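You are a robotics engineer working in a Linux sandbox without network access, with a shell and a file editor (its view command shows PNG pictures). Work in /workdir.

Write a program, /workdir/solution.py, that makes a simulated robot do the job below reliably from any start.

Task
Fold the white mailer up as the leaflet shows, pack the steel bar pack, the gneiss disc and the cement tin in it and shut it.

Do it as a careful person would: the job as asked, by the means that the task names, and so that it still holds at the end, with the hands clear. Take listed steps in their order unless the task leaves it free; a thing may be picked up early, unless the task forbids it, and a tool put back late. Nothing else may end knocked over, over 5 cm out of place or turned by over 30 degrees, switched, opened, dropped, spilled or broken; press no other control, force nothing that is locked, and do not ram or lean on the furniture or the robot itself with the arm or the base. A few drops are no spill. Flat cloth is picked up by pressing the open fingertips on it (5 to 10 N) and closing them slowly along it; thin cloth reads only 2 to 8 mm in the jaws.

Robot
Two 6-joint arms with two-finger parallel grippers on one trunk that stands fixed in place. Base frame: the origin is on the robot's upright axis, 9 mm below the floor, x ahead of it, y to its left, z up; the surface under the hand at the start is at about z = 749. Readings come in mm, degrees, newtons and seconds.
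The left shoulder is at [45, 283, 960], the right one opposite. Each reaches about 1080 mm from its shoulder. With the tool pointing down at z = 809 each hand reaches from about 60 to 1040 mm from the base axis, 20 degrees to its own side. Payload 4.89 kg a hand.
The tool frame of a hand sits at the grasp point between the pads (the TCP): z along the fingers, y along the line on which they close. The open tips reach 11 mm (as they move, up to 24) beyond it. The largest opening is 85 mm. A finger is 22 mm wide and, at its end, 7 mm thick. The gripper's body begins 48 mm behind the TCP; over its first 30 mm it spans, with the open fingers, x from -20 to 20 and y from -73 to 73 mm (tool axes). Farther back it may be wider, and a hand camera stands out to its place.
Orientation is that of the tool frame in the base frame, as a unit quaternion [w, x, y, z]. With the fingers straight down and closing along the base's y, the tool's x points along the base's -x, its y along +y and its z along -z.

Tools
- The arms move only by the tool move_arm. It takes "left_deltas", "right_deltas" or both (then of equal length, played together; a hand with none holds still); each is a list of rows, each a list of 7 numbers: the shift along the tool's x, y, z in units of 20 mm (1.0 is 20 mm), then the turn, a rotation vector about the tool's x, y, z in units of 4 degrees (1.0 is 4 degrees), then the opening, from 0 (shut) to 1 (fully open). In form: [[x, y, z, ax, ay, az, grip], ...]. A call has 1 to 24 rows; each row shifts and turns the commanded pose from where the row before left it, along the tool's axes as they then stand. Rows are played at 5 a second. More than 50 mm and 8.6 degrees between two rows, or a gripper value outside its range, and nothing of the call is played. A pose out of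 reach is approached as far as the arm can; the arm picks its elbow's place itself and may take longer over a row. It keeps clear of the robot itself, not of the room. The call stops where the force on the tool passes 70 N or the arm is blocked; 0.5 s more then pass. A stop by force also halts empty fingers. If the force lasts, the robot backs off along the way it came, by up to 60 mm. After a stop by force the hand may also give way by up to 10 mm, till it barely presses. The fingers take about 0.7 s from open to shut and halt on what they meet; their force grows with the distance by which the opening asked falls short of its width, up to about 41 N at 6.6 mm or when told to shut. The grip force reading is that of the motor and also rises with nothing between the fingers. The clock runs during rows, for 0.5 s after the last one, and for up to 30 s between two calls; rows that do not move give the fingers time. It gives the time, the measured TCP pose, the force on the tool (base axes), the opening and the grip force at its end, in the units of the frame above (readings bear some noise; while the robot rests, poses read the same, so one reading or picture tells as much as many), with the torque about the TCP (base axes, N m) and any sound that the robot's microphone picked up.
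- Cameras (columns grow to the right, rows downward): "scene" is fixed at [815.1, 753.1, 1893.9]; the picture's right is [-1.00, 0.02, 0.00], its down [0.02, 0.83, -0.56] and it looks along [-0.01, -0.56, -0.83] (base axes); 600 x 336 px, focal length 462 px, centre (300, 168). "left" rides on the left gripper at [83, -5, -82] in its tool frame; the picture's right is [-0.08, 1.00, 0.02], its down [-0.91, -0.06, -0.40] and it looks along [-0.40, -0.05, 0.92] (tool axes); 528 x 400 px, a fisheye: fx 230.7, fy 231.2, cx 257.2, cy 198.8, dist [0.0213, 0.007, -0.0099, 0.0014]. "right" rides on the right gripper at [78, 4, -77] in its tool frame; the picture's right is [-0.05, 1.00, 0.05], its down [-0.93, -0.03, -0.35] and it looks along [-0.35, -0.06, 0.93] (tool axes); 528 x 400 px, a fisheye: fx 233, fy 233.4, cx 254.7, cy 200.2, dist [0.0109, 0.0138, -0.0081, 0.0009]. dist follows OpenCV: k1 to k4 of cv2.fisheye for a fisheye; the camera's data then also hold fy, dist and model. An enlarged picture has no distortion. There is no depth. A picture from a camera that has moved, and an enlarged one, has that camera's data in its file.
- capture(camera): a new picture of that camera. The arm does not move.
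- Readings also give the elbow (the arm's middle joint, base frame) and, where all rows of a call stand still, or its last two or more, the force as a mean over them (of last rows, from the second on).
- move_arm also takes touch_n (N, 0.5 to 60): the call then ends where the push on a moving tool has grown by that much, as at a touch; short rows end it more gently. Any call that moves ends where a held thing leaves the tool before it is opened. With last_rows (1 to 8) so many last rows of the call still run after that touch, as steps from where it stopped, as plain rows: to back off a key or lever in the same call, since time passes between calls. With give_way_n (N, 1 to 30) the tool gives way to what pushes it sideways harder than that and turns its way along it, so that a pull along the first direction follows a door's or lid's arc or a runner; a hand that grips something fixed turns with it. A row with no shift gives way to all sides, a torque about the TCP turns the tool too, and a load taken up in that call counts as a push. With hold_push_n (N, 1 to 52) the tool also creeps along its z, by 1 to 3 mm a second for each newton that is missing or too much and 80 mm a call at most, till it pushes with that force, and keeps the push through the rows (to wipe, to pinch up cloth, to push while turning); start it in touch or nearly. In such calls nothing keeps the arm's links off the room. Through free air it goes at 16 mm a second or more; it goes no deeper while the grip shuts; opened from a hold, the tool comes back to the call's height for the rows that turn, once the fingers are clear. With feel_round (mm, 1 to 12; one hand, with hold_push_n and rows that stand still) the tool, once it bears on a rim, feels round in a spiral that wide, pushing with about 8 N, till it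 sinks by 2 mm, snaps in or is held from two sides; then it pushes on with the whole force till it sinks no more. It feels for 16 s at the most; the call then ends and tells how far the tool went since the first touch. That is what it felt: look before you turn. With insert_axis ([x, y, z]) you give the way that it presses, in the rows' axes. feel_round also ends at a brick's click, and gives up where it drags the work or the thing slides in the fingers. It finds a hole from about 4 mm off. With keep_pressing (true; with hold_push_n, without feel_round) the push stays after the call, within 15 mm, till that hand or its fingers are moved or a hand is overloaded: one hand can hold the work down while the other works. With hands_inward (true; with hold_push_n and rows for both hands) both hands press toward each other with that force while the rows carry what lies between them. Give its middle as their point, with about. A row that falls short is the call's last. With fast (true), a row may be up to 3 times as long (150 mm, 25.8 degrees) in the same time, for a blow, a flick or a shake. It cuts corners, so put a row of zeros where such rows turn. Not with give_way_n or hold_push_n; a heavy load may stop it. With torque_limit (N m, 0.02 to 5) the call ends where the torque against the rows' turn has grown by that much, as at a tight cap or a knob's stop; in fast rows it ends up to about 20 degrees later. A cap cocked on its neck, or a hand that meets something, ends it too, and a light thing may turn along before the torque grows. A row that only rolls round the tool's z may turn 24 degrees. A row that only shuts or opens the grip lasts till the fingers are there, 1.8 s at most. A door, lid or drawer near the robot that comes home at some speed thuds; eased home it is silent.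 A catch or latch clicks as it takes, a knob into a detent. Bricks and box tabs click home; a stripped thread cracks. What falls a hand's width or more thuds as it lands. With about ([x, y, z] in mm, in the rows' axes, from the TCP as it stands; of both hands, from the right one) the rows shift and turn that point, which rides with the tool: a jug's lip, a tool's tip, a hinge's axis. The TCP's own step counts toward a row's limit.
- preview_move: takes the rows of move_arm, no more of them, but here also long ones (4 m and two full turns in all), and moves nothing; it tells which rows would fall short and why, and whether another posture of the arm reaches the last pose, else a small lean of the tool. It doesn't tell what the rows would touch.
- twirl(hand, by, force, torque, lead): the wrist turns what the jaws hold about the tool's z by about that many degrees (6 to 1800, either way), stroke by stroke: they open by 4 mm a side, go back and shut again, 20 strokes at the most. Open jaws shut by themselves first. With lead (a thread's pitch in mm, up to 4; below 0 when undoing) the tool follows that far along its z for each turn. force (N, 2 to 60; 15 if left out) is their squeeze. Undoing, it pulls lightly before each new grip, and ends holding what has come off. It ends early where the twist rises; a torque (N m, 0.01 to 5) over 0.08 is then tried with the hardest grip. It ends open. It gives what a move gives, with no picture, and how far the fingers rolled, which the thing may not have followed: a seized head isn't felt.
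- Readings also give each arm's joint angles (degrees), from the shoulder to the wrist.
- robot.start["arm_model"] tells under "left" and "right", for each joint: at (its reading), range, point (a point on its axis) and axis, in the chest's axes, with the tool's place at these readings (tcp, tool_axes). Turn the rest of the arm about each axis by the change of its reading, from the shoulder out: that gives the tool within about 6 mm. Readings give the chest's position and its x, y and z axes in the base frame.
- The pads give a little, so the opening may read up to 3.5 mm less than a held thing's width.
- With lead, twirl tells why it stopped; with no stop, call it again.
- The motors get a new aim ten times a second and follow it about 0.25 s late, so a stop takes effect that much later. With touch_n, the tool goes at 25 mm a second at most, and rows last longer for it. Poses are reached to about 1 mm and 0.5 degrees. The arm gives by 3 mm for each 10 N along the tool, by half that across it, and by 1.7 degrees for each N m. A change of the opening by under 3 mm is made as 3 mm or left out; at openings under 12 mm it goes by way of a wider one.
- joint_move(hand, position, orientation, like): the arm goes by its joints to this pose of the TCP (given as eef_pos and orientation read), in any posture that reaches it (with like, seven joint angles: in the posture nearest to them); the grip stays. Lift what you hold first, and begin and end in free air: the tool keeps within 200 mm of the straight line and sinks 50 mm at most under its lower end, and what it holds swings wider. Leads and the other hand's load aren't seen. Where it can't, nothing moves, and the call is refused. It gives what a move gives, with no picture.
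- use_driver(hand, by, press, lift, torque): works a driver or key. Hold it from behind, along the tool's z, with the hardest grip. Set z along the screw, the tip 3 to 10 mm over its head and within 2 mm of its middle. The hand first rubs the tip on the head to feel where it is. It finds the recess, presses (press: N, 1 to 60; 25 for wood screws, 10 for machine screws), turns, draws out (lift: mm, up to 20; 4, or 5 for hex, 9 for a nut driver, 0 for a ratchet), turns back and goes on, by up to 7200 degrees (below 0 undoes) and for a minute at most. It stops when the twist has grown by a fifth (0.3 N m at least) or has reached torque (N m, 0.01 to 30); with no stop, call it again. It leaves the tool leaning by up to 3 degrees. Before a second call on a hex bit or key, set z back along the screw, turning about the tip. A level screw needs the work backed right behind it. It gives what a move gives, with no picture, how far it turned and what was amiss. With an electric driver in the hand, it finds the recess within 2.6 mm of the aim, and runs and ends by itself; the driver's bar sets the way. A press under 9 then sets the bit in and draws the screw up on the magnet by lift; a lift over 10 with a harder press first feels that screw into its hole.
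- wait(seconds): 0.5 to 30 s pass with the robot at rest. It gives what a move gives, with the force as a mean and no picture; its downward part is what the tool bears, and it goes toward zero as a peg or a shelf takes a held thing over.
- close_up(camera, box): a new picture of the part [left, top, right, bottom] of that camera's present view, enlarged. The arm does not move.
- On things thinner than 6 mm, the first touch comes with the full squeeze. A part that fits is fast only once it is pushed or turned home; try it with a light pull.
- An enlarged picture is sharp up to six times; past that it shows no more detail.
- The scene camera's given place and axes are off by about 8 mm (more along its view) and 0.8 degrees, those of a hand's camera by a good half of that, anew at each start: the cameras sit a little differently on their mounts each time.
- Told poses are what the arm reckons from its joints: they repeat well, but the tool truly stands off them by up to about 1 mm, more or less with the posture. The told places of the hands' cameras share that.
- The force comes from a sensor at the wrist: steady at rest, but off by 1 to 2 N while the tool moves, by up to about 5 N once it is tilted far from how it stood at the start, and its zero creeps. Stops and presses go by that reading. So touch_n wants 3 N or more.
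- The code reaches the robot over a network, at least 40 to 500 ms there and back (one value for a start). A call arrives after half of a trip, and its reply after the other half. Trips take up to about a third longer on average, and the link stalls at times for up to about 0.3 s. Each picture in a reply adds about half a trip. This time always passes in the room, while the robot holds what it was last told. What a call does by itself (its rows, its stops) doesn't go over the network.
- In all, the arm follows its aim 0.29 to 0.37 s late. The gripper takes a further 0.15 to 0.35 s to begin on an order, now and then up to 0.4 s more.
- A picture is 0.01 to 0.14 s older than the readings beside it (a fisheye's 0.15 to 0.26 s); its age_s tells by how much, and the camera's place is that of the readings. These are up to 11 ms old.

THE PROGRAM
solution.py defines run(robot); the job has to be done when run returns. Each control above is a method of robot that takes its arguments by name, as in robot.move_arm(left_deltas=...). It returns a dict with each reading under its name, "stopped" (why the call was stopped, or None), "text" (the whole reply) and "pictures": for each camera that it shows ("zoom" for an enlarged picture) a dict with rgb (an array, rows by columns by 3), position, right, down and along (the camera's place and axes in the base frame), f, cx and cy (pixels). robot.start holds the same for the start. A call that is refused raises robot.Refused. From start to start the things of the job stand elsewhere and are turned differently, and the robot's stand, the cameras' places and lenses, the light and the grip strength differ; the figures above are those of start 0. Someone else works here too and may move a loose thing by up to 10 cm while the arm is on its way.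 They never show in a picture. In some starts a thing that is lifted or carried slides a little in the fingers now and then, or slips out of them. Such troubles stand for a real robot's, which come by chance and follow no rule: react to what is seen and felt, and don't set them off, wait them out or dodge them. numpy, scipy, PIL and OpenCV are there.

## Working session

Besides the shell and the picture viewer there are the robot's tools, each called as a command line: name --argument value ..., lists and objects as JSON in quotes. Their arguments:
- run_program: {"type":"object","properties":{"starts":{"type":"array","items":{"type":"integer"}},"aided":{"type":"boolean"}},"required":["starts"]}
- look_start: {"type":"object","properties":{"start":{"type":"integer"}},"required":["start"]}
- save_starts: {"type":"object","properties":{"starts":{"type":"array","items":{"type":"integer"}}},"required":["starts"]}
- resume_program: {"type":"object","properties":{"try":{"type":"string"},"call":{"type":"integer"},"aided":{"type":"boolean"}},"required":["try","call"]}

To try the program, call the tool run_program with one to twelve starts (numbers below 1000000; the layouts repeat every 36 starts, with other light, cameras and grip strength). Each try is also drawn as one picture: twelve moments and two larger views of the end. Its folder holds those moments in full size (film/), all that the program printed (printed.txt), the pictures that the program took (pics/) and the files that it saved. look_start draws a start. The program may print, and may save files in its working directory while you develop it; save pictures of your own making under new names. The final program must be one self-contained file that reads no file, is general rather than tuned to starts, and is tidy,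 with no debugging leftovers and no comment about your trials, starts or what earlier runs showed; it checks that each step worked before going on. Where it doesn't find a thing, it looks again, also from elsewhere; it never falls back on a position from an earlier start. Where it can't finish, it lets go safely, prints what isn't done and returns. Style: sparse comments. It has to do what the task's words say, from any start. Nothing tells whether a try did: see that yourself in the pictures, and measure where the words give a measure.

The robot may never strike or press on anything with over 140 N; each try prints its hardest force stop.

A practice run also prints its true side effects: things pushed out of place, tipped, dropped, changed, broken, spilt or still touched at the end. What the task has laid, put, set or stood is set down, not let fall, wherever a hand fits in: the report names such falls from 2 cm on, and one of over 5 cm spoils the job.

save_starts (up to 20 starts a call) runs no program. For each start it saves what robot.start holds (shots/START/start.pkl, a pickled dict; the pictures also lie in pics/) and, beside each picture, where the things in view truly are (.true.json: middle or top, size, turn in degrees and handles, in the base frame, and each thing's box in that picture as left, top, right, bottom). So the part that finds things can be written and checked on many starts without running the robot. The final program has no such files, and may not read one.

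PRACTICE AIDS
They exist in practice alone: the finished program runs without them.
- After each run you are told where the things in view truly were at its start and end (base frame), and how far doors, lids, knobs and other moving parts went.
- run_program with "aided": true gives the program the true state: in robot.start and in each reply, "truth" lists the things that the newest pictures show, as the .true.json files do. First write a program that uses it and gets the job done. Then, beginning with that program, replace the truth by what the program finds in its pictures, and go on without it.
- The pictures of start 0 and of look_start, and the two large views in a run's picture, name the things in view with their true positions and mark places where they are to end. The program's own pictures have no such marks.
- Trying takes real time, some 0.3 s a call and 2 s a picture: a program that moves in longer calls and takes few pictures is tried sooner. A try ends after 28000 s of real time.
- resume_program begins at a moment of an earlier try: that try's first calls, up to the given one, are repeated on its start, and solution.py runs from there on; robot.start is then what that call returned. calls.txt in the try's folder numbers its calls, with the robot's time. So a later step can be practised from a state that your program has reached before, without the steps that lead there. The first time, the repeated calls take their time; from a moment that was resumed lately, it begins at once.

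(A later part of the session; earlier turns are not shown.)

```bash
cd /workdir && cat src/34_shape.py src/38_slide.py src/39_poses.py
```

```text
# ---------------------------------------------------------------- the half-folded mailer

def rim_of(outline, heights, spacing=6.0):
    """Points round an outline at these heights, each with the direction of the rim there."""
    samples = []
    for a, b in zip(np.array(outline), np.roll(outline, -1, 0)):
        count = max(round(np.linalg.norm(b - a) / spacing), 1)
        samples += [(*(a + (b - a) * (i + 0.5) / count), z, *unit(b - a), 0) for i in range(count) for z in heights]
    return np.reshape(samples, (-1, 2, 3))


def on_crease(name, points):
    _, crease, axis, outline = PANELS[name]
    near = [cv2.pointPolygonTest(np.float32(outline), tuple(p[:2]), True) > -1 for p in points]
    return near & (abs((points - vec(*crease, 0)) @ np.cross(axis, Z)) < 1)


RIMS = {name: rim_of(panel[3], (0, CARD)) for name, panel in PANELS.items()}
CREASES = {name: {other: on_crease(other, rim[:, 0]) for other, panel in PANELS.items() if panel[0] and name in (other, panel[0])}
           for name, rim in RIMS.items()}
PANEL_MASKS = {name: cv2.fillPoly(np.zeros((1300, 1300), np.uint8), [np.int32(np.round(np.multiply(panel[3], 2))) + 650], 1) > 0
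               for name, panel in PANELS.items()}


def carried_by(name):
    """A panel and all those that hang on it."""
    return [name] + [below for child, panel in PANELS.items() if panel[0] == name for below in carried_by(child)]


def rims_in_sight(eye, angles, names):
    """The cut edges and bent creases of these panels that no panel hides from a point in the box frame."""
    frames, rims = panel_frames(angles), []
    for name in names:
        flat = np.any([points & (abs(angles[other]) < 25) for other, points in CREASES[name].items()], axis=0)
        rims.append(RIMS[name][~flat] @ frames[name][:3, :3].T + [frames[name][:3, 3], 0 * Z])
    rims = np.concatenate(rims)
    for name, mask in PANEL_MASKS.items():
        unfold = np.linalg.inv(frames[name])
        points = apply(unfold, rims[:, 0])
        rays = unit(apply(unfold, eye) - points)
        way = (vec(0, CARD)[:, None] - points[:, 2]) / (rays[:, 2] + 1e-9)
        at = np.int32(np.clip(2 * (points + way[..., None] * rays) + 650.5, 0, 1299))
        rims = rims[~((way > 1) & mask[at[..., 1], at[..., 0]]).any(0)]
    return rims


def places_around(T, xs, ys, yaws):
    shifts = np.array([frame((x, y, 0)) for x in xs for y in ys])
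    return (T @ shifts[:, None] @ np.array([flat_frame(0, 0, 0, yaw) for yaw in yaws])).reshape(-1, 4, 4)


class Edges:
    """The edges that a view shows, blurred by so many pixels."""

    def __init__(self, view, blur=0.9):
        layers = (blurred(brightness(view.rgb), blur), 3 * blurred(greenness(view.rgb), blur + 0.5))
        self.view, self.slopes = view, np.float32(np.stack([np.gradient(layer, axis=axis) for axis in (1, 0) for layer in layers], -1) * blur)

    def evidence(self, places, rims):
        """For rims laid in each place: above 0 at each point where an edge runs along them, NaN where unseen."""
        points, ways = (rims[:, k] @ places[:, :3, :3].transpose(0, 2, 1) for k in (0, 1))
        points += places[:, None, :3, 3]
        at = self.view.pixels(points)
        dx, dy = np.moveaxis(unit(self.view.pixels(points + ways) - at + 1e-9), -1, 0)[..., None]
        slope = cv2.remap(self.slopes, np.float32(at), None, cv2.INTER_LINEAR, borderValue=(np.nan,) * 4)
        across, along = (np.linalg.norm(slope[..., :2] * a + slope[..., 2:] * b, axis=-1) for a, b in ((dy, -dx), (dx, dy)))
        return np.log1p(np.minimum(across / (along + 0.015), 12)) - 0.8

    def of_mailer(self, places, angles, names=PANELS, stride=1):
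        eye = apply(np.linalg.inv(places[len(places) // 2]), self.view.pose()[:3, 3])
        rims = rims_in_sight(eye, angles, names)[::stride]
        return self.evidence(places, rims) if len(rims) else np.zeros((len(places), 0))


def support(edges, *args, **kwargs):
    return sum(np.nansum(e.of_mailer(*args, **kwargs), -1) for e in edges)


def fit_mailer(edges, T, angles, ranges):
    """The box frame and those crease angles that have a range, fitted to the edges; first how well they fit."""
    angles = dict(angles)
    for reaches in ((8, 4, 2), (2, 1)):
        for steps in (np.linspace(-reach, reach, 5) for reach in reaches):
            places = places_around(T, steps, steps, steps / 2)
            T = places[support(edges, places, angles).argmax()]
        for name in (name for name in PANELS if name in ranges):
            trials = np.arange(*ranges[name], 3) if reaches[0] > 2 else angles[name] + np.arange(-3, 4)
            angles[name] = max(trials, key=lambda a: support(edges, T[None], {**angles, name: a}, carried_by(name))[0])
    evidence = np.concatenate([e.of_mailer(T[None], angles)[0] for e in edges])
    return np.nansum(evidence) / max(np.isfinite(evidence).sum(), len(evidence) / 2), T, angles


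def search_mailer(views, T, angles):
    """Where, far and wide around a frame, the mailer with these crease angles fits best."""
    edges, steps = [Edges(view, 2.5) for view in views], np.arange(-126, 127, 7)
    turned = [places_around(T, steps, steps, [yaw]) for yaw in range(-45, 46, 5)]
    scores = [support(edges, places, angles, stride=7) for places in turned]
    return np.concatenate(turned)[np.argmax(scores)]


def find_in_tray(thing, view, box, others):
    """The thing's place in the tray, or None. The grey disc is told from the card by the round edge of its top."""
    floor = box @ frame(CARD * Z)
    if thing.name != DISC:
        found = find_thing(thing.name, [view], grid(floor, (-150, 151), (-120, 121), 3.0), others)
        inside = found and (abs(apply(np.linalg.inv(box), found.middle)[:2]) < (85, 50)).all()
        return found.place if inside else None
    rim = rim_of([thing.width / 2 * vec(cos(a), sin(a)) for a in range(0, 360, 8)], [THING_HEIGHT])
    places = places_around(floor, *(np.arange(thing.width / 2 - wall, wall - thing.width / 2) for wall in (96, 61)), [-90])
    for other in others:
        places = places[np.linalg.norm(places[:, :3, 3] - other.middle, axis=1) > 40]
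    scores = np.nansum(Edges(view, 1.2).evidence(places, rim), -1) / len(rim)
    log("   in tray", round(scores.max(), 2))
    return places[scores.argmax()] if scores.max() > 0.18 else None


# ---------------------------------------------------------------- sliding the flat blank

# The inner corners on the blank's right, each as two edges: a point and the outward normal.
NOOKS = {
    "wing": [((115, 121.2), (0.069, 0.998)), ((110, 136), (0.573, -0.819))],
    "front": [((156.3, -80), (1, 0)), ((160, -63), (0, -1))],
    "back": [((156.3, 80), (1, 0)), ((160, 63), (0, 1))],
    "flap": [((86.5, 260), (1, 0)), ((118, 229.3), (0.329, 0.944))],
}
CAGES = [(("wing", 1), ("wing", -1))] + [(("front", s), (other, -s)) for other in ("wing", "flap", "back") for s in HAND]
FINGERTIP = np.stack(np.meshgrid(np.linspace(-11, 11, 23), np.linspace(-PAD, PAD, 15), (0, -1.5, -3)), -1).reshape(-1, 3)


def seat(side, blank, nook, gap=0):
    """The pose with the shut fingers on the table in a nook, a gap from both its edges; None if out of reach."""
    points, normals = np.moveaxis(np.array(NOOKS[nook[0]]) * (nook[1], 1), 1, 0)
    edges = (points * normals).sum(1)
    out = blank[:3, :2] @ np.linalg.solve(normals, (1, 1))
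    for pose in leanings(side, apply(blank, (*np.linalg.solve(normals, edges + 12), 0))):
        tip = (FINGERTIP + tip_length(0) * Z) @ (blank[:3, :3].T @ pose[:3, :3]).T
        foot = tip[tip[:, 2] <= tip[:, 2].min() + CARD, :2]
        pose[:3, 3] = apply(blank, (*np.linalg.solve(normals, edges - (foot @ normals.T).min(0)), -tip[:, 2].min()))
        if joint_room(side, np.array([pose, frame(7 * out) @ pose @ frame(-130 * Z)])).min() > 3:
            return frame(gap * out) @ pose
    return None


def route_between(start, goal):
    """The blank's frames on its way: it is slid to just behind the goal, turned there and slid on."""
    first = np.linalg.inv(goal) @ start
    yaw = bearing(first[:3, 0])
    turning = BLANK_MIDDLE + min(abs(yaw), 35) * Y
    stations = np.array([[*apply(first, BLANK_MIDDLE), yaw], [*turning, yaw], [*turning, 0], [*BLANK_MIDDLE - 2 * Y, 0]])
    steps = [stations[:1]]
    for a, b in zip(stations, stations[1:]):
        steps.append(np.linspace(a, b, int(np.linalg.norm((b - a) * (1, 1, 1, 3)) / 15) + 2)[1:])
    return [goal @ flat_frame(*step) @ frame(-BLANK_MIDDLE) for step in np.concatenate(steps)]


def choose_cage(route):
    """A nook for each hand, such that both can go farthest along the route, and how far that is."""
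    def possible(blank, nooks):
        right, left = (seat(side, blank, nooks[side]) for side in HAND)
        return right is not None and left is not None and left[1, 3] - right[1, 3] > 110
    best = ({}, 0)
    for nooks in [dict(zip(HAND, cage[::order])) for cage in CAGES for order in (1, -1)]:
        count = next((i for i, blank in enumerate(route) if not possible(blank, nooks)), len(route))
        if count > best[1]:
            best = (nooks, count)
        if count == len(route):
            break
    return best


def choose_push(blank, goal):
    """For a blank that only the left hand reaches: a nook from which to push it through its middle, and its way."""
    options = []
    for nook in [(name, s) for name in NOOKS for s in HAND]:
        pose = seat(-1, blank, nook)
        if pose is not None:
            way = unit((apply(blank, BLANK_MIDDLE) - apply(pose, tip_length(0) * Z)) * (1, 1, 0))
            route = [frame(distance * way) @ blank for distance in range(0, 91, 15)]
            if all(seat(-1, step, nook) is not None for step in route):
                options.append((way @ (apply(goal, BLANK_MIDDLE) - apply(blank, BLANK_MIDDLE)), {-1: nook}, route))
    if not options:
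        raise Failed("the blank is out of reach")
    return max(options, key=lambda option: option[0])[1:]


# ---------------------------------------------------------------- hand poses in the box frame

PACKING_LEAN = 15


def outward(side):
    """The bearing that keeps a hand's camera on its own side."""
    return 90 - 90 * side


def back_pose(side, angle, r, x, lean, gap):
    """The shut fingers, a gap under the back wall and lid at r from the wall's crease."""
    point = outside("back", {"back": angle}, x, HALF_DEPTH + r) + gap * vec(0, sin(angle), -cos(angle))
    return mirrored(side, hand_pose(point, lean, np.interp(angle, (20, 80), (25, 0))))


def floor_pose(y, z):
    """The open fingers on the floor, with the hand low enough for the lid to swing over it."""
    return hand_pose((0, y, z), (0, -50), opening=FULL_OPENING, corner=(11, 0))


def prop_pose(angle):
    """The right hand's shut fingers behind the top of the flap, with the back wall at that angle."""
    return hand_pose(outside("back", {"back": angle}, 50, END_Y - 18), (25, 0.6 * (90 - angle)), 0, corner=(0, 13))


def front_pose(side, angle, r):
    """The shut fingers under the front wall, r from its crease: first their back, later their tips."""
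    point = outside("front", {"front": angle}, side * 40, -HALF_DEPTH - r)
    lean = (side * 12, np.interp(angle, (70, 120), (-22, -30)))
    thickness, depth = np.interp(angle, (100, 125), (13, PAD)), np.interp(angle, (60, 75, 100, 125), (20, 6, 6, 0))
    return hand_pose(point, lean, outward(side), corner=(0, -side * thickness)) @ frame(depth * Z)


def ear_pose(side, end, angle, r):
    """The shut fingers behind an ear. At the back the hand starts out leaning, to pass under the lid's wing."""
    x = EAR_X + r * cos(angle) + 13 * sin(angle)
    y = HALF_DEPTH + 2 - r * sin(angle) + 13 * cos(angle)
    ducked = np.interp(angle, (20, 100), (1, 0)) * (end > 0)
    lean = (side * (20 + 15 * ducked), -8 * (end > 0) - 10 * ducked)
    return hand_pose((side * x, end * y + 8 * ducked, 20), lean, side * 60 * ducked - 90)


def side_pose(side, angle, r):
    """The back of the shut fingers under the edge of a side panel."""
    point = outside(("outer", side), {("outer", side): angle}, side * (SIDE_X + r), 0)
    lean = side * vec(np.interp(angle, (20, 80), (30, 15)), np.interp(angle, (20, 80), (14, 0)))
    return hand_pose(point, lean, corner=(0, side * 13)) @ frame(25 * Z)


def wing_pose(side, angle, r):
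    gap = np.interp(angle, (120, 170), (14, 9))
    tip = (side * (WING_X + r * cos(angle) + gap * sin(angle)), HALF_DEPTH - r * sin(angle) + gap * cos(angle), 140)
    lean = (side * np.interp(angle, (0, 90, 170), (20, 28, 20)), np.interp(angle, (100, 160), (-10, -35)))
    return hand_pose(tip, lean, outward(side))


def flap_pose(side, angle=0, back=90):
    """The fingers on both faces of the flap, with the lid in line with the back wall."""
    upright = hand_pose((side * 40, HALF_DEPTH, 214), (side * 25, 0), outward(side))
    return panel_frames({"back": back, "flap": angle})["flap"] @ np.linalg.inv(panel_frames({"back": 90})["flap"]) @ upright


def pinch_pose(side, y=-HALF_DEPTH, z=41):
    """The fingers on both faces of the front wall."""
    return hand_pose((side * 50, y, z), (side * 25, 0), outward(side))


def tray_pose(x, y, z):
    """The shut fingers in the tray, leaning clear of the lid and the side walls."""
    return hand_pose((x, y, z), (np.interp(x, (-72, -25, 25, 72), (17, 0, 0, -17)), -PACKING_LEAN))


def least_room(places, poses):
    return np.min([joint_room(side, places @ pose) for side, pose in poses], axis=0)


def back_room(side, places):
    """The joints' room, with the box frame at these places, if this hand raises the back wall."""
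    return least_room(places, [(side, back_pose(side, 114, 52, 0, (0, 30), 7)), (side, back_pose(side, 12, 225, 68, (42, 20), 25)),
                               (-side, floor_pose(-56, 55)), (-side, floor_pose(-36, -6))])


def front_room(side, places):
    knuckle = places @ vec(side * 55 + 20, -208, 0, 1)
    return np.minimum(joint_room(side, places @ front_pose(side, 0, 72)), knuckle[..., 0] - PLATE_X)


def blank_room(places):
    """The joints' least room while the walls and ears are folded."""
    ears = [(s, ear_pose(s, *pose)) for s in HAND for pose in ((1, -28, 88), (-1, -28, 88), (1, 0, 105))]
    return np.min([least_room(places, ears)] + [np.maximum(room(1, places), room(-1, places)) for room in (back_room, front_room)], axis=0)


def tray_gap(places, centres, radii):
    """How far balls stay from the tray, its upright lid and its spread wings, at each of these places."""
    centres = (centres - places[..., None, :3, 3]) @ places[..., :3, :3]
    blocks = (((0, 0, 0), (105, 64, 66)), ((0, 62, 150), (87, 3, 91)), ((0, 62, 124), (145, 3, 56)))
    return np.min([np.linalg.norm(np.maximum(abs(centres - middle) - half, 0), axis=-1) - radii for middle, half in blocks], axis=(0, -1))


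def off_tray(side, box, poses):
    """How far the gripper, its camera and the wrist stay from the tray in these poses."""
    balls = vec((0, 35, 5, 12), (0, -35, 5, 12), (0, 50, -50, 25), (0, -50, -50, 25), (83, 0, -82, 28), (-8, 0, -100, 48), (0, 0, -180, 45))
    gripper = np.array([apply(pose, balls[:, :3]) for pose in poses])
    return min(tray_gap(box, gripper, balls[:, 3]).min(), tray_gap(box, *wrist_balls(side, poses)).min())


def beside_tray(side, box, pose):
    x, y, _ = apply(np.linalg.inv(box), pose[:3, 3])
    return frame(box[:3, :2] @ (side * max(265 - side * x, 0), min(200 - y, 0))) @ pose


def tray_room(places):
    """The arms' least room from the side walls on."""
    poses = [(1, flap_pose(1, 88)), (1, prop_pose(60)), (-1, tray_pose(70, 4, 9))] + [
        (s, pose) for s in HAND for pose in (side_pose(s, 14, 150), wing_pose(s, -14, 85), flap_pose(s) @ frame(-55 * Z), flap_pose(s))]
    return np.minimum(least_room(places, poses), tray_gap(places, *wrist_balls(1, places @ tray_pose(12, 28, 5))))
```

```bash
cd /workdir && cat src/40_job.py src/45_carry.py
```

```text
# ---------------------------------------------------------------- the job

OVERHANG_Y = -80.0
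STRADDLE = 70
LOOKOUTS = [{-1: ((-600, 170), -90), 1: ((-200, 300), -90)},
            {-1: ((-760, 130), -20), 1: ((-360, 170), -10)},
            {-1: ((-520, 130), -160), 1: ((-280, 250), 50)}]


class Job:
    def __init__(self, robot):
        self.robot, self.arms = robot, Arms(robot)
        self.mounts = {side: np.zeros(6) for side in HAND}
        self.box = self.table = self.station = self.shift = None
        self.things = {}
        self.angles = dict.fromkeys(PANELS, 0.0)

    @property
    def flat(self):
        return self.angles["back"] < 20

    def at(self, *args, **kwargs):
        return self.box @ hand_pose(*args, **kwargs)

    def local(self, point):
        return apply(np.linalg.inv(self.box), point)

    def away_from(self, place):
        off = np.linalg.inv(place) @ self.box
        return max(abs(off[0, 3]) / 3, abs(off[1, 3]), abs(bearing(off[:3, 0])) * 2)

    def go(self, side, *path, **options):
        return self.arms.move({side: list(path)}, **options)

    def nudged(self, side, *shift):
        return self.arms.shifted(side, self.box[:3, :3] @ vec(*shift))

    def aside(self, side):
        return self.at((side * 220, -70, 170), (side * 15, 0))

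    def view(self, reading, side):
        return View(reading["pictures"][HAND[side]], side, self.mounts[side], self.arms.pose(side), self.arms.width(side))

    def look(self, *sides):
        self.arms.wait(0.5)
        return [self.view(self.robot.capture(camera=HAND[side]), side) for side in sides or HAND]

    # ------------------------------------------------------------ looking round

    def lookout(self, side, number=0, shift=(0, 0)):
        spot, camera = LOOKOUTS[number][side]
        tip, home = apply(self.table.frame, (*np.add(spot, shift), 290)), vec(500, -side * 200, self.box[2, 3] + 290)
        camera += bearing(self.table.frame[:3, 0])
        return first_in_reach(side, (pose for point in np.linspace(tip, home, 8) for pose in leanings(side, point, camera)))

    def look_round(self, shift=(0, 0)):
        views = []
        for number in reversed(range(len(LOOKOUTS))):
            self.arms.move({side: [self.lookout(side, number, shift)] for side in HAND}, opening=0)
            views += self.look()
        return views

    def find_blank(self, views, around, reach):
        outline = outline_of(PANELS)
        blank = search_outline(views, outline, around, reach, range(0, 360, 4))
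        return blank if max(settle([view], blank, outline, (20, 8, 4))[1] for view in views) > 0.5 else None

    def survey(self):
        """Finds the blank, the table and the things, feels the table's height and calibrates the cameras."""
        views, around = [self.view(self.robot.start, side) for side in HAND], flat_frame(680, 200, 745, 0)
        for x in (600, 700, None):
            self.box = self.find_blank(views, around, 450)
            if self.box is not None:
                break
            if x is None:
                raise Failed("the flat mailer was not found")
            self.arms.move({side: [hand_pose((x, 100 - side * 200, 1050), (-15, 0), 180)] for side in HAND}, opening=0)
            views = self.look()
        self.box = calibrate(views, self.box, 8)
        self.table = Table(views, self.box)
        views += self.look_round()
        self.map_table(views, 8)
        self.box[2, 3] = self.feel_table()
        self.arms.low = self.box[2, 3] + 85
        self.map_table(views, 0.3)
        self.choose_places()

    def map_table(self, views, height_spread):
        self.box = calibrate(views, self.box, height_spread)
        self.table = Table(views, self.box)
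        self.table.refine_edge(views, self.box)
        self.things = {}
        for name in TINTS:
            self.seek(name, views)

    def others(self, name):
        return [thing for thing in self.things.values() if thing.name != name]

    def seek(self, name, views):
        """Finds a thing anywhere on the table, from more places if these views do not show it."""
        for shift in ((-70, 60), (90, -50), None):
            thing = find_thing(name, views, self.table.cells[:135], self.others(name), self.box if self.flat else None)
            if thing:
                self.things[name] = thing
                return thing
            if shift:
                views = self.look_round(shift)
        raise Failed(f"the {name} was not found")

    def feel_table(self):
        cells = grid(self.table.frame, (-300, -59), (60, 400), 20).reshape(-1, 3)
        room = np.minimum.reduce([off_blank(self.box, cells)] + [np.linalg.norm(cells - t.middle, axis=1) - 40 for t in self.things.values()])
        spot = cells[np.argmax(np.minimum(room, 90) - np.linalg.norm(self.table.local(cells) - (-200, 150, 0), axis=1) / 10)]
        self.go(1, first_in_reach(1, leanings(1, spot + 30 * Z)))
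        if not self.go(1, self.arms.shifted(1, -55 * Z), speed=12, touch_n=5):
            raise Failed("the table was not felt where it was seen")
        height = self.arms.tip(1)[2]
        self.go(1, self.lookout(1))
        return height

    # ------------------------------------------------------------ making room and placing the blank

    def choose_places(self):
        """Picks near places for the two stages of the work where the arms have good room."""
        stations = np.arange(-800, -149, 5.0)
        room = blank_room(np.array([self.table.frame @ frame((u, -OVERHANG_Y, 0)) for u in stations]))
        way = abs(stations - self.table.local(apply(self.box, BLANK_MIDDLE))[0])
        self.station = stations[np.argmax(np.minimum(ndimage.minimum_filter1d(room, 9), 15) - way / 500)]
        shifts = np.array([flat_frame(x, y + SIDE_X * sin(yaw), 0, yaw) for x in np.arange(-100, min(101, -170 - self.station), 10)
                           for y in range(0, 121, 10) for yaw in range(0, 36, 5)])
        way = np.linalg.norm(shifts[:, :3, 3], axis=1) + 100 * shifts[:, 1, 0]
        self.shift = shifts[np.argmax(np.minimum(tray_room(self.work_place() @ shifts), 15) - way / 50)]

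    def work_place(self):
        """On the table's edge, which the front wall overhangs."""
        return self.table.frame @ frame((self.station, -OVERHANG_Y, 0))

    def tray_place(self):
        return self.work_place() @ self.shift

    def hand_for(self, room, preferred):
        return max(HAND, key=lambda side: min(room(side, self.work_place()), 12) + (side == preferred))

    def clearance(self, points):
        """How far the points are from where the mailer and the hands will pass."""
        x, y, _ = np.moveaxis(apply(np.linalg.inv(self.tray_place()), points), -1, 0)
        around_tray = np.maximum(abs(x) - 180, y - 240)
        if not self.flat:
            return around_tray
        zones, goal = [around_tray, np.maximum(abs(x) - 300, y - 100)], self.work_place()
        x, y, _ = np.moveaxis(apply(np.linalg.inv(goal), points) * (self.hand_for(back_room, 1), 1, 1), -1, 0)
        zones += [np.maximum(abs(x) - 280, y - 170), np.maximum(abs(x - 60) - 240, y - np.where(x > 60, 390, 340))]
        return np.minimum.reduce(zones + [off_blank(blank, points) - min(2 * i, 25) for i, blank in enumerate(route_between(self.box, goal))])

    def free_spots(self, thing):
        """Where a thing may wait, the nearest places first."""
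        cells, room = self.table.cells[::4, ::4].reshape(-1, 3), self.table.room[::4, ::4].ravel()
        u, v, _ = self.table.local(cells).T
        free = (room > 85) & (u < -55) & (u > 55 - self.table.length) & (v > 55) & (self.clearance(cells) > 50)
        for other in self.others(thing.name):
            free &= np.linalg.norm(cells - other.middle, axis=1) > 105
        return cells[free][np.argsort(np.linalg.norm(cells[free] - thing.middle, axis=1))]

    def make_room(self):
        for _ in range(8):
            in_the_way = [thing for thing in self.things.values() if self.clearance(thing.middle) < thing.width / 2 + 8]
            if not in_the_way:
                return
            self.park(max(in_the_way, key=lambda thing: self.table.local(thing.middle)[1]).name)
        raise Failed("the things could not be moved out of the blank's way")

    def find_box(self, views, panels):
        """Brings the box frame up to date from those panels that lie flat. Returns how far it has moved."""
        outline, before = outline_of(panels), self.box
        self.box, agreed = settle(views, before, outline)
        if agreed < 0.75:
            found = settle(views, search_outline(views, outline, before, 150, range(-45, 46, 3), 4.0), outline)
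            self.box, agreed = max((self.box, agreed), found, key=lambda fit: fit[1])
        log("   box agreed", round(agreed, 2))
        if agreed < 0.5:
            raise Failed("the mailer was lost from sight")
        corners = lifted([(-150, 0), (150, 0)], 0)
        return np.linalg.norm(apply(self.box, corners) - apply(before, corners), axis=1).max()

    def slide(self, nooks, route):
        """Sets the shut fingers down in nooks of the blank's outline and takes it along the route."""
        arms = self.arms

        def seats(blanks, gap, height):
            return {s: [frame((height + level[s]) * Z) @ seat(s, blank, nooks[s], gap) for blank in blanks] for s in nooks}
        level = dict.fromkeys(nooks, 0)
        above = seats(route[:1], 7, 8)
        arms.move({s: [path[0] @ frame(-110 * Z)] for s, path in above.items()}, opening=0)
        if self.find_box(self.look(), PANELS) > 3:
            return
        arms.move(above)
        arms.move(seats(route[:1], 7, -2), speed=15, rest=2)
        level = {s: arms.pose(s)[2, 3] - above[s][0][2, 3] + 8 for s in nooks}
        self.trace("down")
        if max(level.values()) < 2.2:
            # Unless they bear on the table, the fingertips climb onto the card.
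            level = {s: level[s] + np.clip((arms.force(s)[2] - 7) / 4, 0, 1.5) for s in nooks}
            paths, s = seats(route, 1, -2.5), min(nooks)
            arms.move(paths, speed=25, touch_n=35)
            self.box = route[np.argmin([np.linalg.norm((pose - arms.pose(s))[:3, 3]) for pose in paths[s]])]
            self.trace("slid")
            arms.move(seats([self.box], 4, 3), speed=25)
        arms.move({s: [arms.aim[s] @ frame(-130 * Z)] for s in nooks})
        self.find_box(self.look(), PANELS)

    def study_blank(self):
        """Looks at the blank and the table's edge from close by, and calibrates the cameras on it anew."""
        views = []
        for x, y, lean, camera in ((150, 130, -16, 35), (170, 50, -6, -90)):
            poses = {s: [self.at((s * x, y, 170), (s * 3, lean), 90 - s * (90 - camera + (40 if s < 0 < camera else 0)))] for s in HAND}
            self.arms.move(poses, opening=0)
            views += self.look()
        self.find_box(views[2:], PANELS)
        self.box = calibrate(views, self.box, 0.1)
        self.table.refine_edge(views, self.box)

    def place_blank(self):
        for _ in range(25):
            if self.away_from(self.work_place()) < 15:
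                for name in TINTS:
                    if not self.ready_for_packing(self.things[name], self.things[name].place):
                        self.park(name)
                self.study_blank()
                self.trace("studied")
                if self.away_from(self.work_place()) < 6:
                    return
            self.make_room()
            route = route_between(self.box, self.work_place())
            nooks, count = choose_cage(route)
            log("   cage", nooks, count, len(route))
            self.slide(*((nooks, route[:count]) if count > min(3, len(route) - 1) else choose_push(self.box, self.work_place())))
        raise Failed("the blank could not be brought to the table's edge")

    # ------------------------------------------------------------ carrying things

    def grasp_merit(self, side, thing, place, camera, lean, later=False):
        """Above 0 where the arm reaches this grasp of the thing at that place and the fingers have room."""
        pose = place @ thing.grasp(camera, lean)
        room = joint_room(side, np.array([pose, pose @ frame(-100 * Z), frame(30 * Z) @ pose])).min()
        reach = thing.span(camera) / 2 + 16
        fingers = apply(pose, [(0, -reach, 15), (0, reach, 15)])
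        gaps = [np.linalg.norm(fingers - other.middle, axis=1).min() - other.length / 2 - 12 for other in self.others(thing.name)]
        merit = min(room, 20, 300 - side * place[1, 3], *gaps)
        if later or not self.flat:
            box = self.tray_place() if self.flat else self.box
            way = np.linspace(frame(30 * Z) @ pose, beside_tray(side, box, frame(30 * Z) @ pose), 7)
            merit = min(merit, off_tray(side, box, np.array([pose, pose @ frame(-100 * Z), *way])) - 7)
        elif merit > 0 and off_blank(self.box, fingers).min() < 14:
            merit /= 4
        return merit / (1 + abs(lean) / 30 + abs(lean_and_roll(pose)[2]) / 120 + (thing.span(camera) - thing.width) / 10)

    def side_of(self, point):
        return 1 if apply(np.linalg.inv(self.tray_place()), point)[0] > 0 else -1

    def grasps(self, thing, sides, leans):
        """The hand, the camera's bearing and the lean of each possible grasp, the best first."""
        cameras = range(0, 360, 15) if thing.name != PACK else range(0, 360, 90 if thing.length < 75 and len(leans) > 1 else 180)
        options = [(side == self.side_of(thing.middle), self.grasp_merit(side, thing, thing.place, camera, lean), side, camera, lean)
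                   for side in sides for camera in cameras for lean in leans]
        return [option[2:] for option in sorted(options, reverse=True) if option[1] > 0]

    def parking_options(self, thing):
        spots = self.free_spots(thing)
        for leans in ((0, 15, -15), (24, -28), (-40, -40)):
            for hand in (self.side_of(thing.middle), -self.side_of(thing.middle)):
                near = spots[np.linalg.norm(spots[:, :2] - (60, -420 * hand), axis=1) < 800 + 5 * abs(leans[1])][:50]
                for side, camera, lean in self.grasps(thing, [hand], leans)[:10]:
                    roll = lean_and_roll(thing.place @ thing.grasp(camera, lean))[2]
                    for spot, spin in itertools.product(near, (0, 25, -25, 50, -50, 75, -75)):
                        place = flat_frame(*spot, bearing(thing.place[:3, 0]) + spin)
                        if abs(roll + spin) < 175 and self.grasp_merit(side, thing, place, camera, lean) > 0:
                            yield side, camera, lean, place

    def ready_for_packing(self, thing, place):
        cameras = range(0, 360, 180 if thing.name == PACK else 45)
        return max(self.grasp_merit(self.side_of(place[:3, 3]), thing, place, camera, PACKING_LEAN, True) for camera in cameras) > 3

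    def parking_plan(self, thing):
        """A hand, a grasp and a free place; if there is one, a place from which the thing can be taken for packing."""
        first = None
        for option in itertools.islice(self.parking_options(thing), 400):
            if self.ready_for_packing(thing, option[-1]):
                return option
            first = first or option
        if first is None:
            raise Failed(f"there is no way to move the {thing.name} aside")
        return first

    def way_to(self, side, goal):
        """A path that keeps the hand and its camera clear of the upright lid."""
        ends = (self.arms.aim[side], goal)
        x, y, _ = self.local([pose[:3, 3] for pose in ends]).T
        if self.flat or y.max() < 0 or (y.min() > 170 and abs(x[1] - x[0]) < 60):
            return [goal]
        return [beside_tray(side, self.box, pose) for pose in ends] + [goal]

    def pick(self, name, side, camera, lean):
        """Looks at the thing from close by and lifts it. Gives False if it has moved or was missed."""
        arms, expected = self.arms, self.things[name]
        grasp = expected.place @ expected.grasp(camera, lean)
        arms.move({side: self.way_to(side, grasp @ frame(-100 * Z)), -side: self.way_to(-side, self.resting(-side))}, opening=FULL_OPENING)
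        cells = grid(frame(expected.middle), (-180, 181), (-180, 181), 3.0)
        thing = find_thing(name, self.look(side), cells, self.others(name), self.box if self.flat else None)
        if thing is None:
            self.withdraw()
            self.seek(name, self.look())
            return False
        spin = wrap(2 * (bearing(thing.place[:3, 0]) - bearing(expected.place[:3, 0]))) / 2 * (name == PACK)
        thing.place = flat_frame(*thing.middle, bearing(expected.place[:3, 0]) + spin)
        self.things[name] = thing
        self.trace_thing(thing)
        if np.linalg.norm(thing.middle - expected.middle) > 15 or abs(spin) > 12:
            return False
        grasp, span = thing.place @ thing.grasp(camera, lean), thing.span(camera)
        if self.flat and off_blank(self.box, thing.middle) < span / 2 + 25:
            grasp = frame(1.5 * Z) @ grasp
        self.go(side, grasp @ frame(-28 * Z), opening=min(FULL_OPENING, span + 18), speed=120)
        if not self.go(side, grasp, touch_n=12) and abs(arms.grip(side, 0) - span) < 9:
            setattr(thing, "length" if camera % 180 == 90 and name == PACK else "width", arms.width(side) + 0.5)
            arms.carrier = side
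            self.go(side, arms.shifted(side, 30 * Z), speed=100)
            return True
        arms.grip(side, FULL_OPENING)
        self.go(side, grasp @ frame(-100 * Z))
        return False

    def set_down(self, side, pose, room):
        arms = self.arms
        self.go(side, frame(8 * Z) @ pose, speed=100)
        if arms.width(side) < 30:
            raise Slipped("it slipped from the fingers")
        self.go(side, frame(-4 * Z) @ pose, speed=12, touch_n=8)
        self.trace("set down")
        arms.carrier = None
        arms.grip(side, min(FULL_OPENING, arms.width(side) + room))

    def recover(self, name, side):
        """Finds a thing again that has slipped from the fingers."""
        arms = self.arms
        arms.carrier = None
        below = vec(*arms.tip(side)[:2], self.box[2, 3])
        self.go(side, arms.aim[side] @ frame(-80 * Z))
        arms.grip(side, FULL_OPENING)
        cells = grid(frame(below), (-200, 201), (-200, 201), 3.0)
        self.things[name] = find_thing(name, self.look(side), cells, self.others(name), self.box if self.flat else None)
        if self.things[name] is None:
            del self.things[name]
            self.withdraw()
            self.seek(name, self.look())

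    def resting(self, side):
        return hand_pose((420, -side * 580, self.box[2, 3] + 250), camera=180) if self.flat else self.aside(side)

    def withdraw(self):
        self.arms.move({side: self.way_to(side, self.lookout(side) if self.flat else self.aside(side)) for side in HAND})

    def park(self, name):
        side, camera, lean, place = self.parking_plan(self.things[name])
        log("   park", name, side, camera, lean, self.table.local(place[:3, 3]))
        try:
            if self.pick(name, side, camera, lean):
                pose = place @ self.things[name].grasp(camera, lean)
                self.go(side, *self.way_to(side, frame(30 * Z) @ pose))
                self.set_down(side, pose, 18)
                self.things[name].place = place
                self.go(side, pose @ frame(-100 * Z))
        except Slipped:
            self.recover(name, side)
```

```bash
cd /workdir && cat src/50_fold.py src/60_pack.py src/70_lid.py src/80_run.py
```

```text
    # ------------------------------------------------------------ folding the tray

    def raise_back(self, side):
        """Tips the blank over the table's edge to get a finger under the lid, then bends the back wall over."""
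        arms = self.arms

        def finger(*args):
            return self.box @ mirrored(side, hand_pose(*args))

        def push(*args):
            return self.box @ back_pose(side, *args)

        def presser(y, z):
            return self.at((0, y, z), opening=FULL_OPENING, corner=(-11, 0))
        self.go(-side, presser(-110, 90), presser(-110, 15), opening=FULL_OPENING)
        self.go(side, finger((140, 280, 110), (30, 10), 10), finger((110, 285, 24), (42, 20), 25), opening=0)
        self.go(-side, presser(-110, -8), speed=25)
        self.trace("tipped")
        self.go(side, finger((68, 264, 24), (42, 20), 25), speed=100)
        self.go(-side, presser(-108, 30), self.box @ floor_pose(-side, -36, 40), self.box @ floor_pose(-side, -36, 6), speed=70)
        arms.press(-side, 35)
        self.trace("pressed")
        self.go(side, *[push(a, 203 - a / 6, 68, (42, 20), 30 - a / 4) for a in range(20, 100, 10)],
                push(105, 170, 50, (30, 25), 7), push(114, 110, 25, (15, 25), 7), push(114, 52, 5, (5, 25), 7),
                push(128, 52, 0, (0, 18), 6), push(142, 50, 0, (0, 10), 3), push(152, 48, 0, (0, 5), 3), speed=130)
        arms.wait(7)
        self.trace("held")
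        self.go(side, push(120, 52, 0, (0, 25), 7), finger((10, 100, 70), (5, 32), 0), finger((90, 160, 110), (15, 22), 0),
                finger((240, 150, 170), (15, 10), -45), self.aside(side))
        self.trace("back done")
        arms.let_up(-side)
        self.go(-side, self.nudged(-side, 0, -20, 50), self.aside(-side))

    def raise_front(self, side):
        arms = self.arms
        hold = dict(lean=(-side * 22, 0), corner=(0, side * PAD))

        def push(angle, r=50):
            return self.box @ front_pose(side, angle, r)
        arms.move({-side: [self.at((-side * 70, 0, 110), **hold), self.at((-side * 35, 14, 30), **hold), self.at((-side * 35, 14, 6), **hold)],
                   side: [frame(80 * Z) @ push(0, 74), frame(15 * Z) @ push(0, 74), push(-2, 68)]}, opening=0)
        arms.press(-side, 35)
        self.go(side, *[push(a, 61) for a in range(0, 70, 10)], *map(push, np.linspace(75, 150, 8)), speed=90)
        self.trace("pushed")
        arms.wait(6)
        self.trace("held",1)
        self.go(side, push(110, 52), push(75, 62), self.at((side * 60, -130, 110), (0, -15), outward(side)), self.aside(side))
        self.trace("front done")

    def hold_floor(self, side):
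        hold = dict(lean=(side * 25, 0), corner=(0, -side * PAD))
        self.go(side, self.at((side * 75, -5, 110), **hold), self.at((side * 35, 0, 25), **hold), self.at((side * 35, 0, 6), **hold), opening=0)
        self.arms.press(side, 30)

    def fold_ear(self, side, end):
        """Sweeps the front (end -1) or back (end 1) ear well past square, so that it springs back to nearly square."""
        def sweep(angle, r=42):
            return self.box @ ear_pose(side, end, angle, r)
        self.go(side, frame(70 * Z) @ sweep(0, 105), sweep(-28, 88), opening=0)
        self.go(side, sweep(-35, 50), sweep(0, 47), *map(sweep, np.linspace(18, 163, 9)), speed=90)
        self.trace("ear")
        self.arms.wait(3)
        self.go(side, sweep(110), sweep(75), frame(25 * Z) @ sweep(55, 65), self.at((side * 190, 0, 110), (side * 25, 0)))
        self.trace("ear done")

    def pinch_front(self, side):
        """Takes the front wall between the fingers, upright, and returns the hand's pose in the box frame."""
        def pinch(y, z):
            return hand_pose((side * 50, y, z), (side * 25, 0), 90 - 90 * side)
        self.go(side, self.box @ pinch(-70, 110), self.box @ pinch(-68, 41), opening=45)
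        self.go(side, self.box @ pinch(-66, 41), opening=16, rest=2)
        self.go(side, self.box @ pinch(-HALF_DEPTH, 41), opening=0, rest=2)
        return pinch(-HALF_DEPTH, 41)

    def roll_side(self, side):
        arms, s = self.arms, side
        outer = ("outer", s)
        held = self.pinch_front(-s)
        self.trace("pinched")
        self.box = self.tray_place()
        self.go(-s, self.box @ held, speed=100)
        self.trace("shifted")
        self.go(-s, self.box @ frame((34 if s < 0 else 20) * Z, turn(Y, -s * 5)) @ held, speed=80)
        self.trace("lifted")

        def push(angle, r):
            return self.box @ side_pose(s, angle, r)
        self.go(s, self.at((s * 262, 0, 110), (s * 15, 0)), push(14, 150), push(15, 131), opening=0)
        self.trace("under")
        self.go(-s, self.box @ held, speed=80)
        self.trace("lowered")
        self.go(s, *[push(a, 130) for a in range(20, 81, 10)], speed=120)
        self.trace("raised")
        wide = 52

        def finger(x, z, lean=0):
            return self.at((s * x, 0, z), (-s * lean, -3), opening=wide, corner=(0, s * wide / 2))

        def rolled(angle):
            r, lean = (np.interp(angle, (90, 155), ends) for ends in ((41, 52), (0, 10)))
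            point = outside(("inner", s), {outer: 90, ("top", s): angle / 2, ("inner", s): angle / 2}, s * (INNER_X + r), 0)
            return finger(s * point[0], point[2], lean)
        arms.grip(s, wide)
        self.go(s, finger(112, 112), finger(88, 108), finger(68, 92), rolled(90), speed=70)
        self.trace("level")
        if s < 0:
            arms.grip(1, 40)
            self.go(1, self.nudged(1, 30, 0, 70), self.at((90, -30, 250), (25, 0), 0), frame(45 * Z) @ self.box @ prop_pose(85),
                    frame(60 * Z) @ self.box @ prop_pose(60), self.box @ prop_pose(60))
            self.go(1, *[self.box @ prop_pose(a) for a in (68, 76, 84, 91)], opening=0, speed=80)
            self.trace("upright")
        self.go(s, *map(rolled, (105, 120, 135, 148)), speed=60)
        self.trace("rolled")
        self.go(s, self.at((s * 95, 0, 18), (-s * 10, -3), opening=30), opening=34, rest=2)
        self.trace("near")
        self.latch(s)

    def latch(self, side):
        """Squeezes the doubled wall and rocks the hand inward, which drags the inner wall's tabs down into their slots."""
        arms, upright = self.arms, self.at((side * 100, 0, 20), (0, -3), opening=10)
        arms.heard = ""
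        for _ in range(3):
            arms.grip(side, 0)
            self.go(side, upright, speed=5)
            self.trace("righted")
            for lean in (8, 11, 14, 17, 20):
                if arms.heard.count("click") < 2:
                    pad_top = self.at((side * 104, 0, 58), (-side * lean, -3), opening=10, corner=(0, -side * (5 + 18 * sin(lean))))
                    self.go(side, pad_top @ frame(37 * Z), speed=10)
                    self.trace("lean")
            arms.grip(side, arms.width(side) + 5)
            self.go(side, upright, speed=20)
            self.trace("eased")
            if arms.heard.count("click") >= 2:
                break
        arms.grip(side, 60)
        self.go(side, self.at((side * 100, 0, 85), (0, -3)))
        arms.grip(side, 0)
        self.go(side, self.at((side * 99, 0, 56), (0, -3)), speed=50)
        self.trace("tamp")
        self.go(side, self.at((side * 100, 0, 100), (0, -3)), self.aside(side))

    # ------------------------------------------------------------ packing

    def berth(self, thing):
        """Where in the tray a thing goes, clear of the wings, the flap and the fingers that bring the next."""
        half = thing.width / 2
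        if thing.name == PACK:
            return vec(half - 81, 4)
        if thing.name == DISC:
            return vec(83 - half, half - 52)
        (x, y), apart = self.local(self.things[DISC].middle)[:2], self.things[DISC].width / 2 + half + 3
        return vec(min(x - np.sqrt(max(apart ** 2 - (26 - y) ** 2, 0)), 28), 26)

    def shove(self, side, thing, goal):
        """Pushes a thing along the tray's floor with the shut fingers."""
        start = self.local(thing.middle)[:2]
        way = unit(goal - start)

        def pusher(middle, gap, z):
            x, y = middle - way * (thing.width / 2 + 13 + gap)
            lean = (np.interp(x, (-20, 70), (18, -16)) * (side > 0), -PACKING_LEAN)
            return self.at((x, y, z), lean, wrap(2 * bearing(way)) / 2 - 90)
        self.go(side, pusher(start, 4, 32), opening=0, rest=3)
        self.go(side, pusher(start, 4, 9), pusher(goal, 0, 9), speed=50)
        self.trace("pushed")
        self.go(side, pusher(goal, 6, 9), pusher(goal, 6, 40))
        thing.place = self.box @ flat_frame(*goal, CARD, -90)

    def put_in(self, name, side, camera):
        if not self.pick(name, side, camera, PACKING_LEAN):
            return False
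        thing = self.things[name]
        berth = self.berth(thing)
        x, y = {PACK: (side * 27, 4), DISC: (27, -14), TIN: berth}[name]

        def over(x, y, z):
            return self.box @ flat_frame(x, y, z, -90) @ thing.grasp(0, PACKING_LEAN)
        self.go(side, *self.way_to(side, over(side * 250, -10, 30)), over(side * 175, -10, 78), over(x, -10, 78), over(x, y, 55))
        self.set_down(side, over(x, y, CARD), 8)
        thing.place = self.box @ flat_frame(x, y, CARD, -90)
        self.go(side, over(x, y, 30), speed=100)
        if name != TIN:
            self.shove(side, thing, berth)
        self.go(side, self.at((side * 30, -10, 100), (0, -PACKING_LEAN)))
        self.go(side, self.at((side * 30, 0, 130), (0, -5)), opening=FULL_OPENING, rest=3)
        self.look(side, tag='packed')
        self.go(side, self.aside(side))
        self.trace_thing(thing)
        return True

    def pack(self, name):
        for _ in range(8):
            options = self.grasps(self.things[name], [self.side_of(self.things[name].middle)], [PACKING_LEAN])
            if not options:
                self.park(name)
                continue
            side, camera, _ = options[0]
            try:
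                if self.put_in(name, side, camera):
                    return
            except Slipped:
                self.recover(name, side)
        raise Failed(f"the {name} could not be packed")

    # ------------------------------------------------------------ the lid

    def above(self, side):
        return self.at((side * 200, -10, 260), (side * 20, -5), outward(side))

    def pinch_flap(self, side):
        pinch = self.box @ flap_pose(side, 0)
        self.go(side, self.above(side), pinch @ frame(-55 * Z), pinch, opening=45)
        self.go(side, pinch, opening=16, rest=2)
        self.arms.grip(side, 0)
        self.trace("flap held")

    def leave_flap(self, side):
        self.arms.grip(side, 40)
        self.go(side, self.arms.aim[side] @ frame(-55 * Z), self.above(side))

    def fold_wing(self, side):
        def sweep(angle, r=42):
            return self.box @ wing_pose(side, angle, r)
        self.go(side, frame(60 * Z) @ sweep(20, 110), sweep(-14, 85), sweep(-22), opening=0)
        self.go(side, *map(sweep, np.linspace(-10, 174, 12)), speed=90)
        self.trace("wing")
        self.arms.wait(6)
        self.go(side, sweep(140), sweep(100), sweep(70, 55), sweep(50, 110))
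        self.trace("wing done", 1)

    def fold_flap(self, side):
        self.go(side, *[self.box @ flap_pose(side, a) for a in np.linspace(10, 88, 8)])
        self.trace("flap")
        self.arms.wait(4)
        self.go(side, *[self.box @ flap_pose(side, a) for a in (75, 62, 50)])
        self.leave_flap(side)
        self.trace("flap done", 1)

    def rim_pose(self, side, z):
        return self.at((side * 105, 0, 66 + z), (side * 20, 0), outward(side), corner=(-4, 0))

    def hold_rim(self, side):
        self.go(side, self.box @ frame(side * 60 * X) @ np.linalg.inv(self.box) @ self.rim_pose(side, 40), self.rim_pose(side, 12), self.rim_pose(side, 3), opening=0)
        self.arms.press(side, 20)
        self.trace("rim held")

    def lid_pose(self, side, angle, gap=0):
        point = outside("lid", {"back": 90, "lid": angle}, side * 15, LID_Y + 100) + gap * vec(0, cos(angle), sin(angle))
        return self.at(point, (side * 10, np.interp(angle, (0, 40), (12, 0))), outward(side), corner=(0, side * np.interp(angle, (20, 60), (12, PAD))))

    def tuck_pose(self, side, lid, flap, r):
        """One open finger on the flap, r from its crease, and the other on the lid."""
        angles = {"back": 90, "lid": lid, "flap": flap}
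        behind = np.sqrt(STRADDLE ** 2 - (r * sin(flap)) ** 2) - r * cos(flap) - CARD
        front = outside("flap", angles, side * 15, FLAP_Y + r)
        rear = outside("lid", angles, side * 15, FLAP_Y - behind)
        return self.at(front, (0, -bearing((rear - front)[1:])), outward(side), STRADDLE, (0, side * STRADDLE / 2))

    def shut_lid(self, side):
        arms = self.arms
        self.go(side, self.at((side * 190, 100, 215), (side * 10, 5), outward(side)), frame(25 * Z) @ self.lid_pose(side, 0, 25), self.lid_pose(side, 0, 10), opening=0)
        self.trace("behind")
        self.go(side, *[self.lid_pose(side, a) for a in (10, 25)], speed=80)
        self.trace("lid 25", 1)
        self.go(side, *[self.lid_pose(side, a) for a in (35, 45, 55)], touch_n=8)
        self.trace("lid 55")
        self.go(side, *[self.lid_pose(side, a) for a in (65, 75, 84)], speed=80)
        self.trace("lid 84")
        arms.wait(4)
        self.go(side, *[self.lid_pose(side, a) for a in (70, 55, 40)], frame(35 * Z) @ self.lid_pose(side, 40))
        self.trace("sprung", 1)

    def tuck_flap(self, side):
        arms = self.arms

        def rear_finger(y, z):
            return self.at((side * 15, y, z), (0, 0), outward(side), STRADDLE, (0, -side * STRADDLE / 2))
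        arms.grip(side, STRADDLE)
        start = self.tuck_pose(side, 47, 50, 49)
        self.go(side, frame(35 * Z) @ start, start, speed=100)
        self.trace("straddle")
        for state in ((51, 73, 45), (52, 95, 42), (53, 116, 41), (62, 116, 40), (68, 111, 39)):
            self.go(side, self.tuck_pose(side, *state), speed=40)
            self.trace("tuck %d %d" % state[:2])
        self.go(side, rear_finger(0, 74), speed=40)
        self.trace("over")
        self.go(side, rear_finger(-35, 69), speed=40)
        self.trace("near")
        self.go(side, rear_finger(-40, 54), speed=10, touch_n=7)
        self.trace("home")
        arms.wait(5)
        self.go(side, self.nudged(side, 0, 0, 60))
        self.trace("free")

    # ------------------------------------------------------------ the whole job

    def fold_tray(self):
        arms = self.arms
        self.flat = False
        self.raise_back(self.hand_for(back_room, 1))
        self.look(tag='back')
        first = self.hand_for(front_room, -1)
        self.raise_front(first)
        self.look(tag='front')
        for side in (first, -first):
            if side != first:
                self.hold_floor(first)
            for end in (-1, 1):
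                self.fold_ear(side, end)
            self.go(side, self.aside(side))
            self.look(tag='ears held')
            arms.let_up(-side)
            self.go(-side, self.nudged(-side, -side * 30, 0, 70), self.aside(-side))
            self.find_box(self.look(tag='ears'), [(name, s) for name in ('outer', 'top', 'inner') for s in HAND])
        self.save_state('ears')
        self.roll_side(-1)
        self.go(1, self.box @ prop_pose(80), frame(45 * Z) @ self.box @ prop_pose(80), self.above(1), self.aside(1))
        self.find_box(self.look(tag='left'), [(name, 1) for name in ('outer', 'top', 'inner')])
        self.save_state('left')
        self.roll_side(1)
        arms.grip(-1, 40)
        self.go(-1, self.nudged(-1, -30, 0, 70), self.aside(-1))
        self.look(tag='tray')
        self.trace('tray', 1)

    def close(self):
        self.pinch_flap(-1)
        self.fold_wing(1)
        self.go(1, self.above(1))
        self.look(tag='wing r')
        self.leave_flap(-1)
        self.pinch_flap(1)
        self.fold_wing(-1)
        self.go(-1, self.above(-1))
        self.look(tag='wing l')
        self.hold_rim(-1)
        self.fold_flap(1)
        self.look(tag='flap')
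        self.shut_lid(1)
        self.look(tag='sprung')
        self.tuck_flap(1)
        self.arms.let_up(-1)
        self.withdraw()
        self.look(tag='shut')
        self.trace('end', 1)
```

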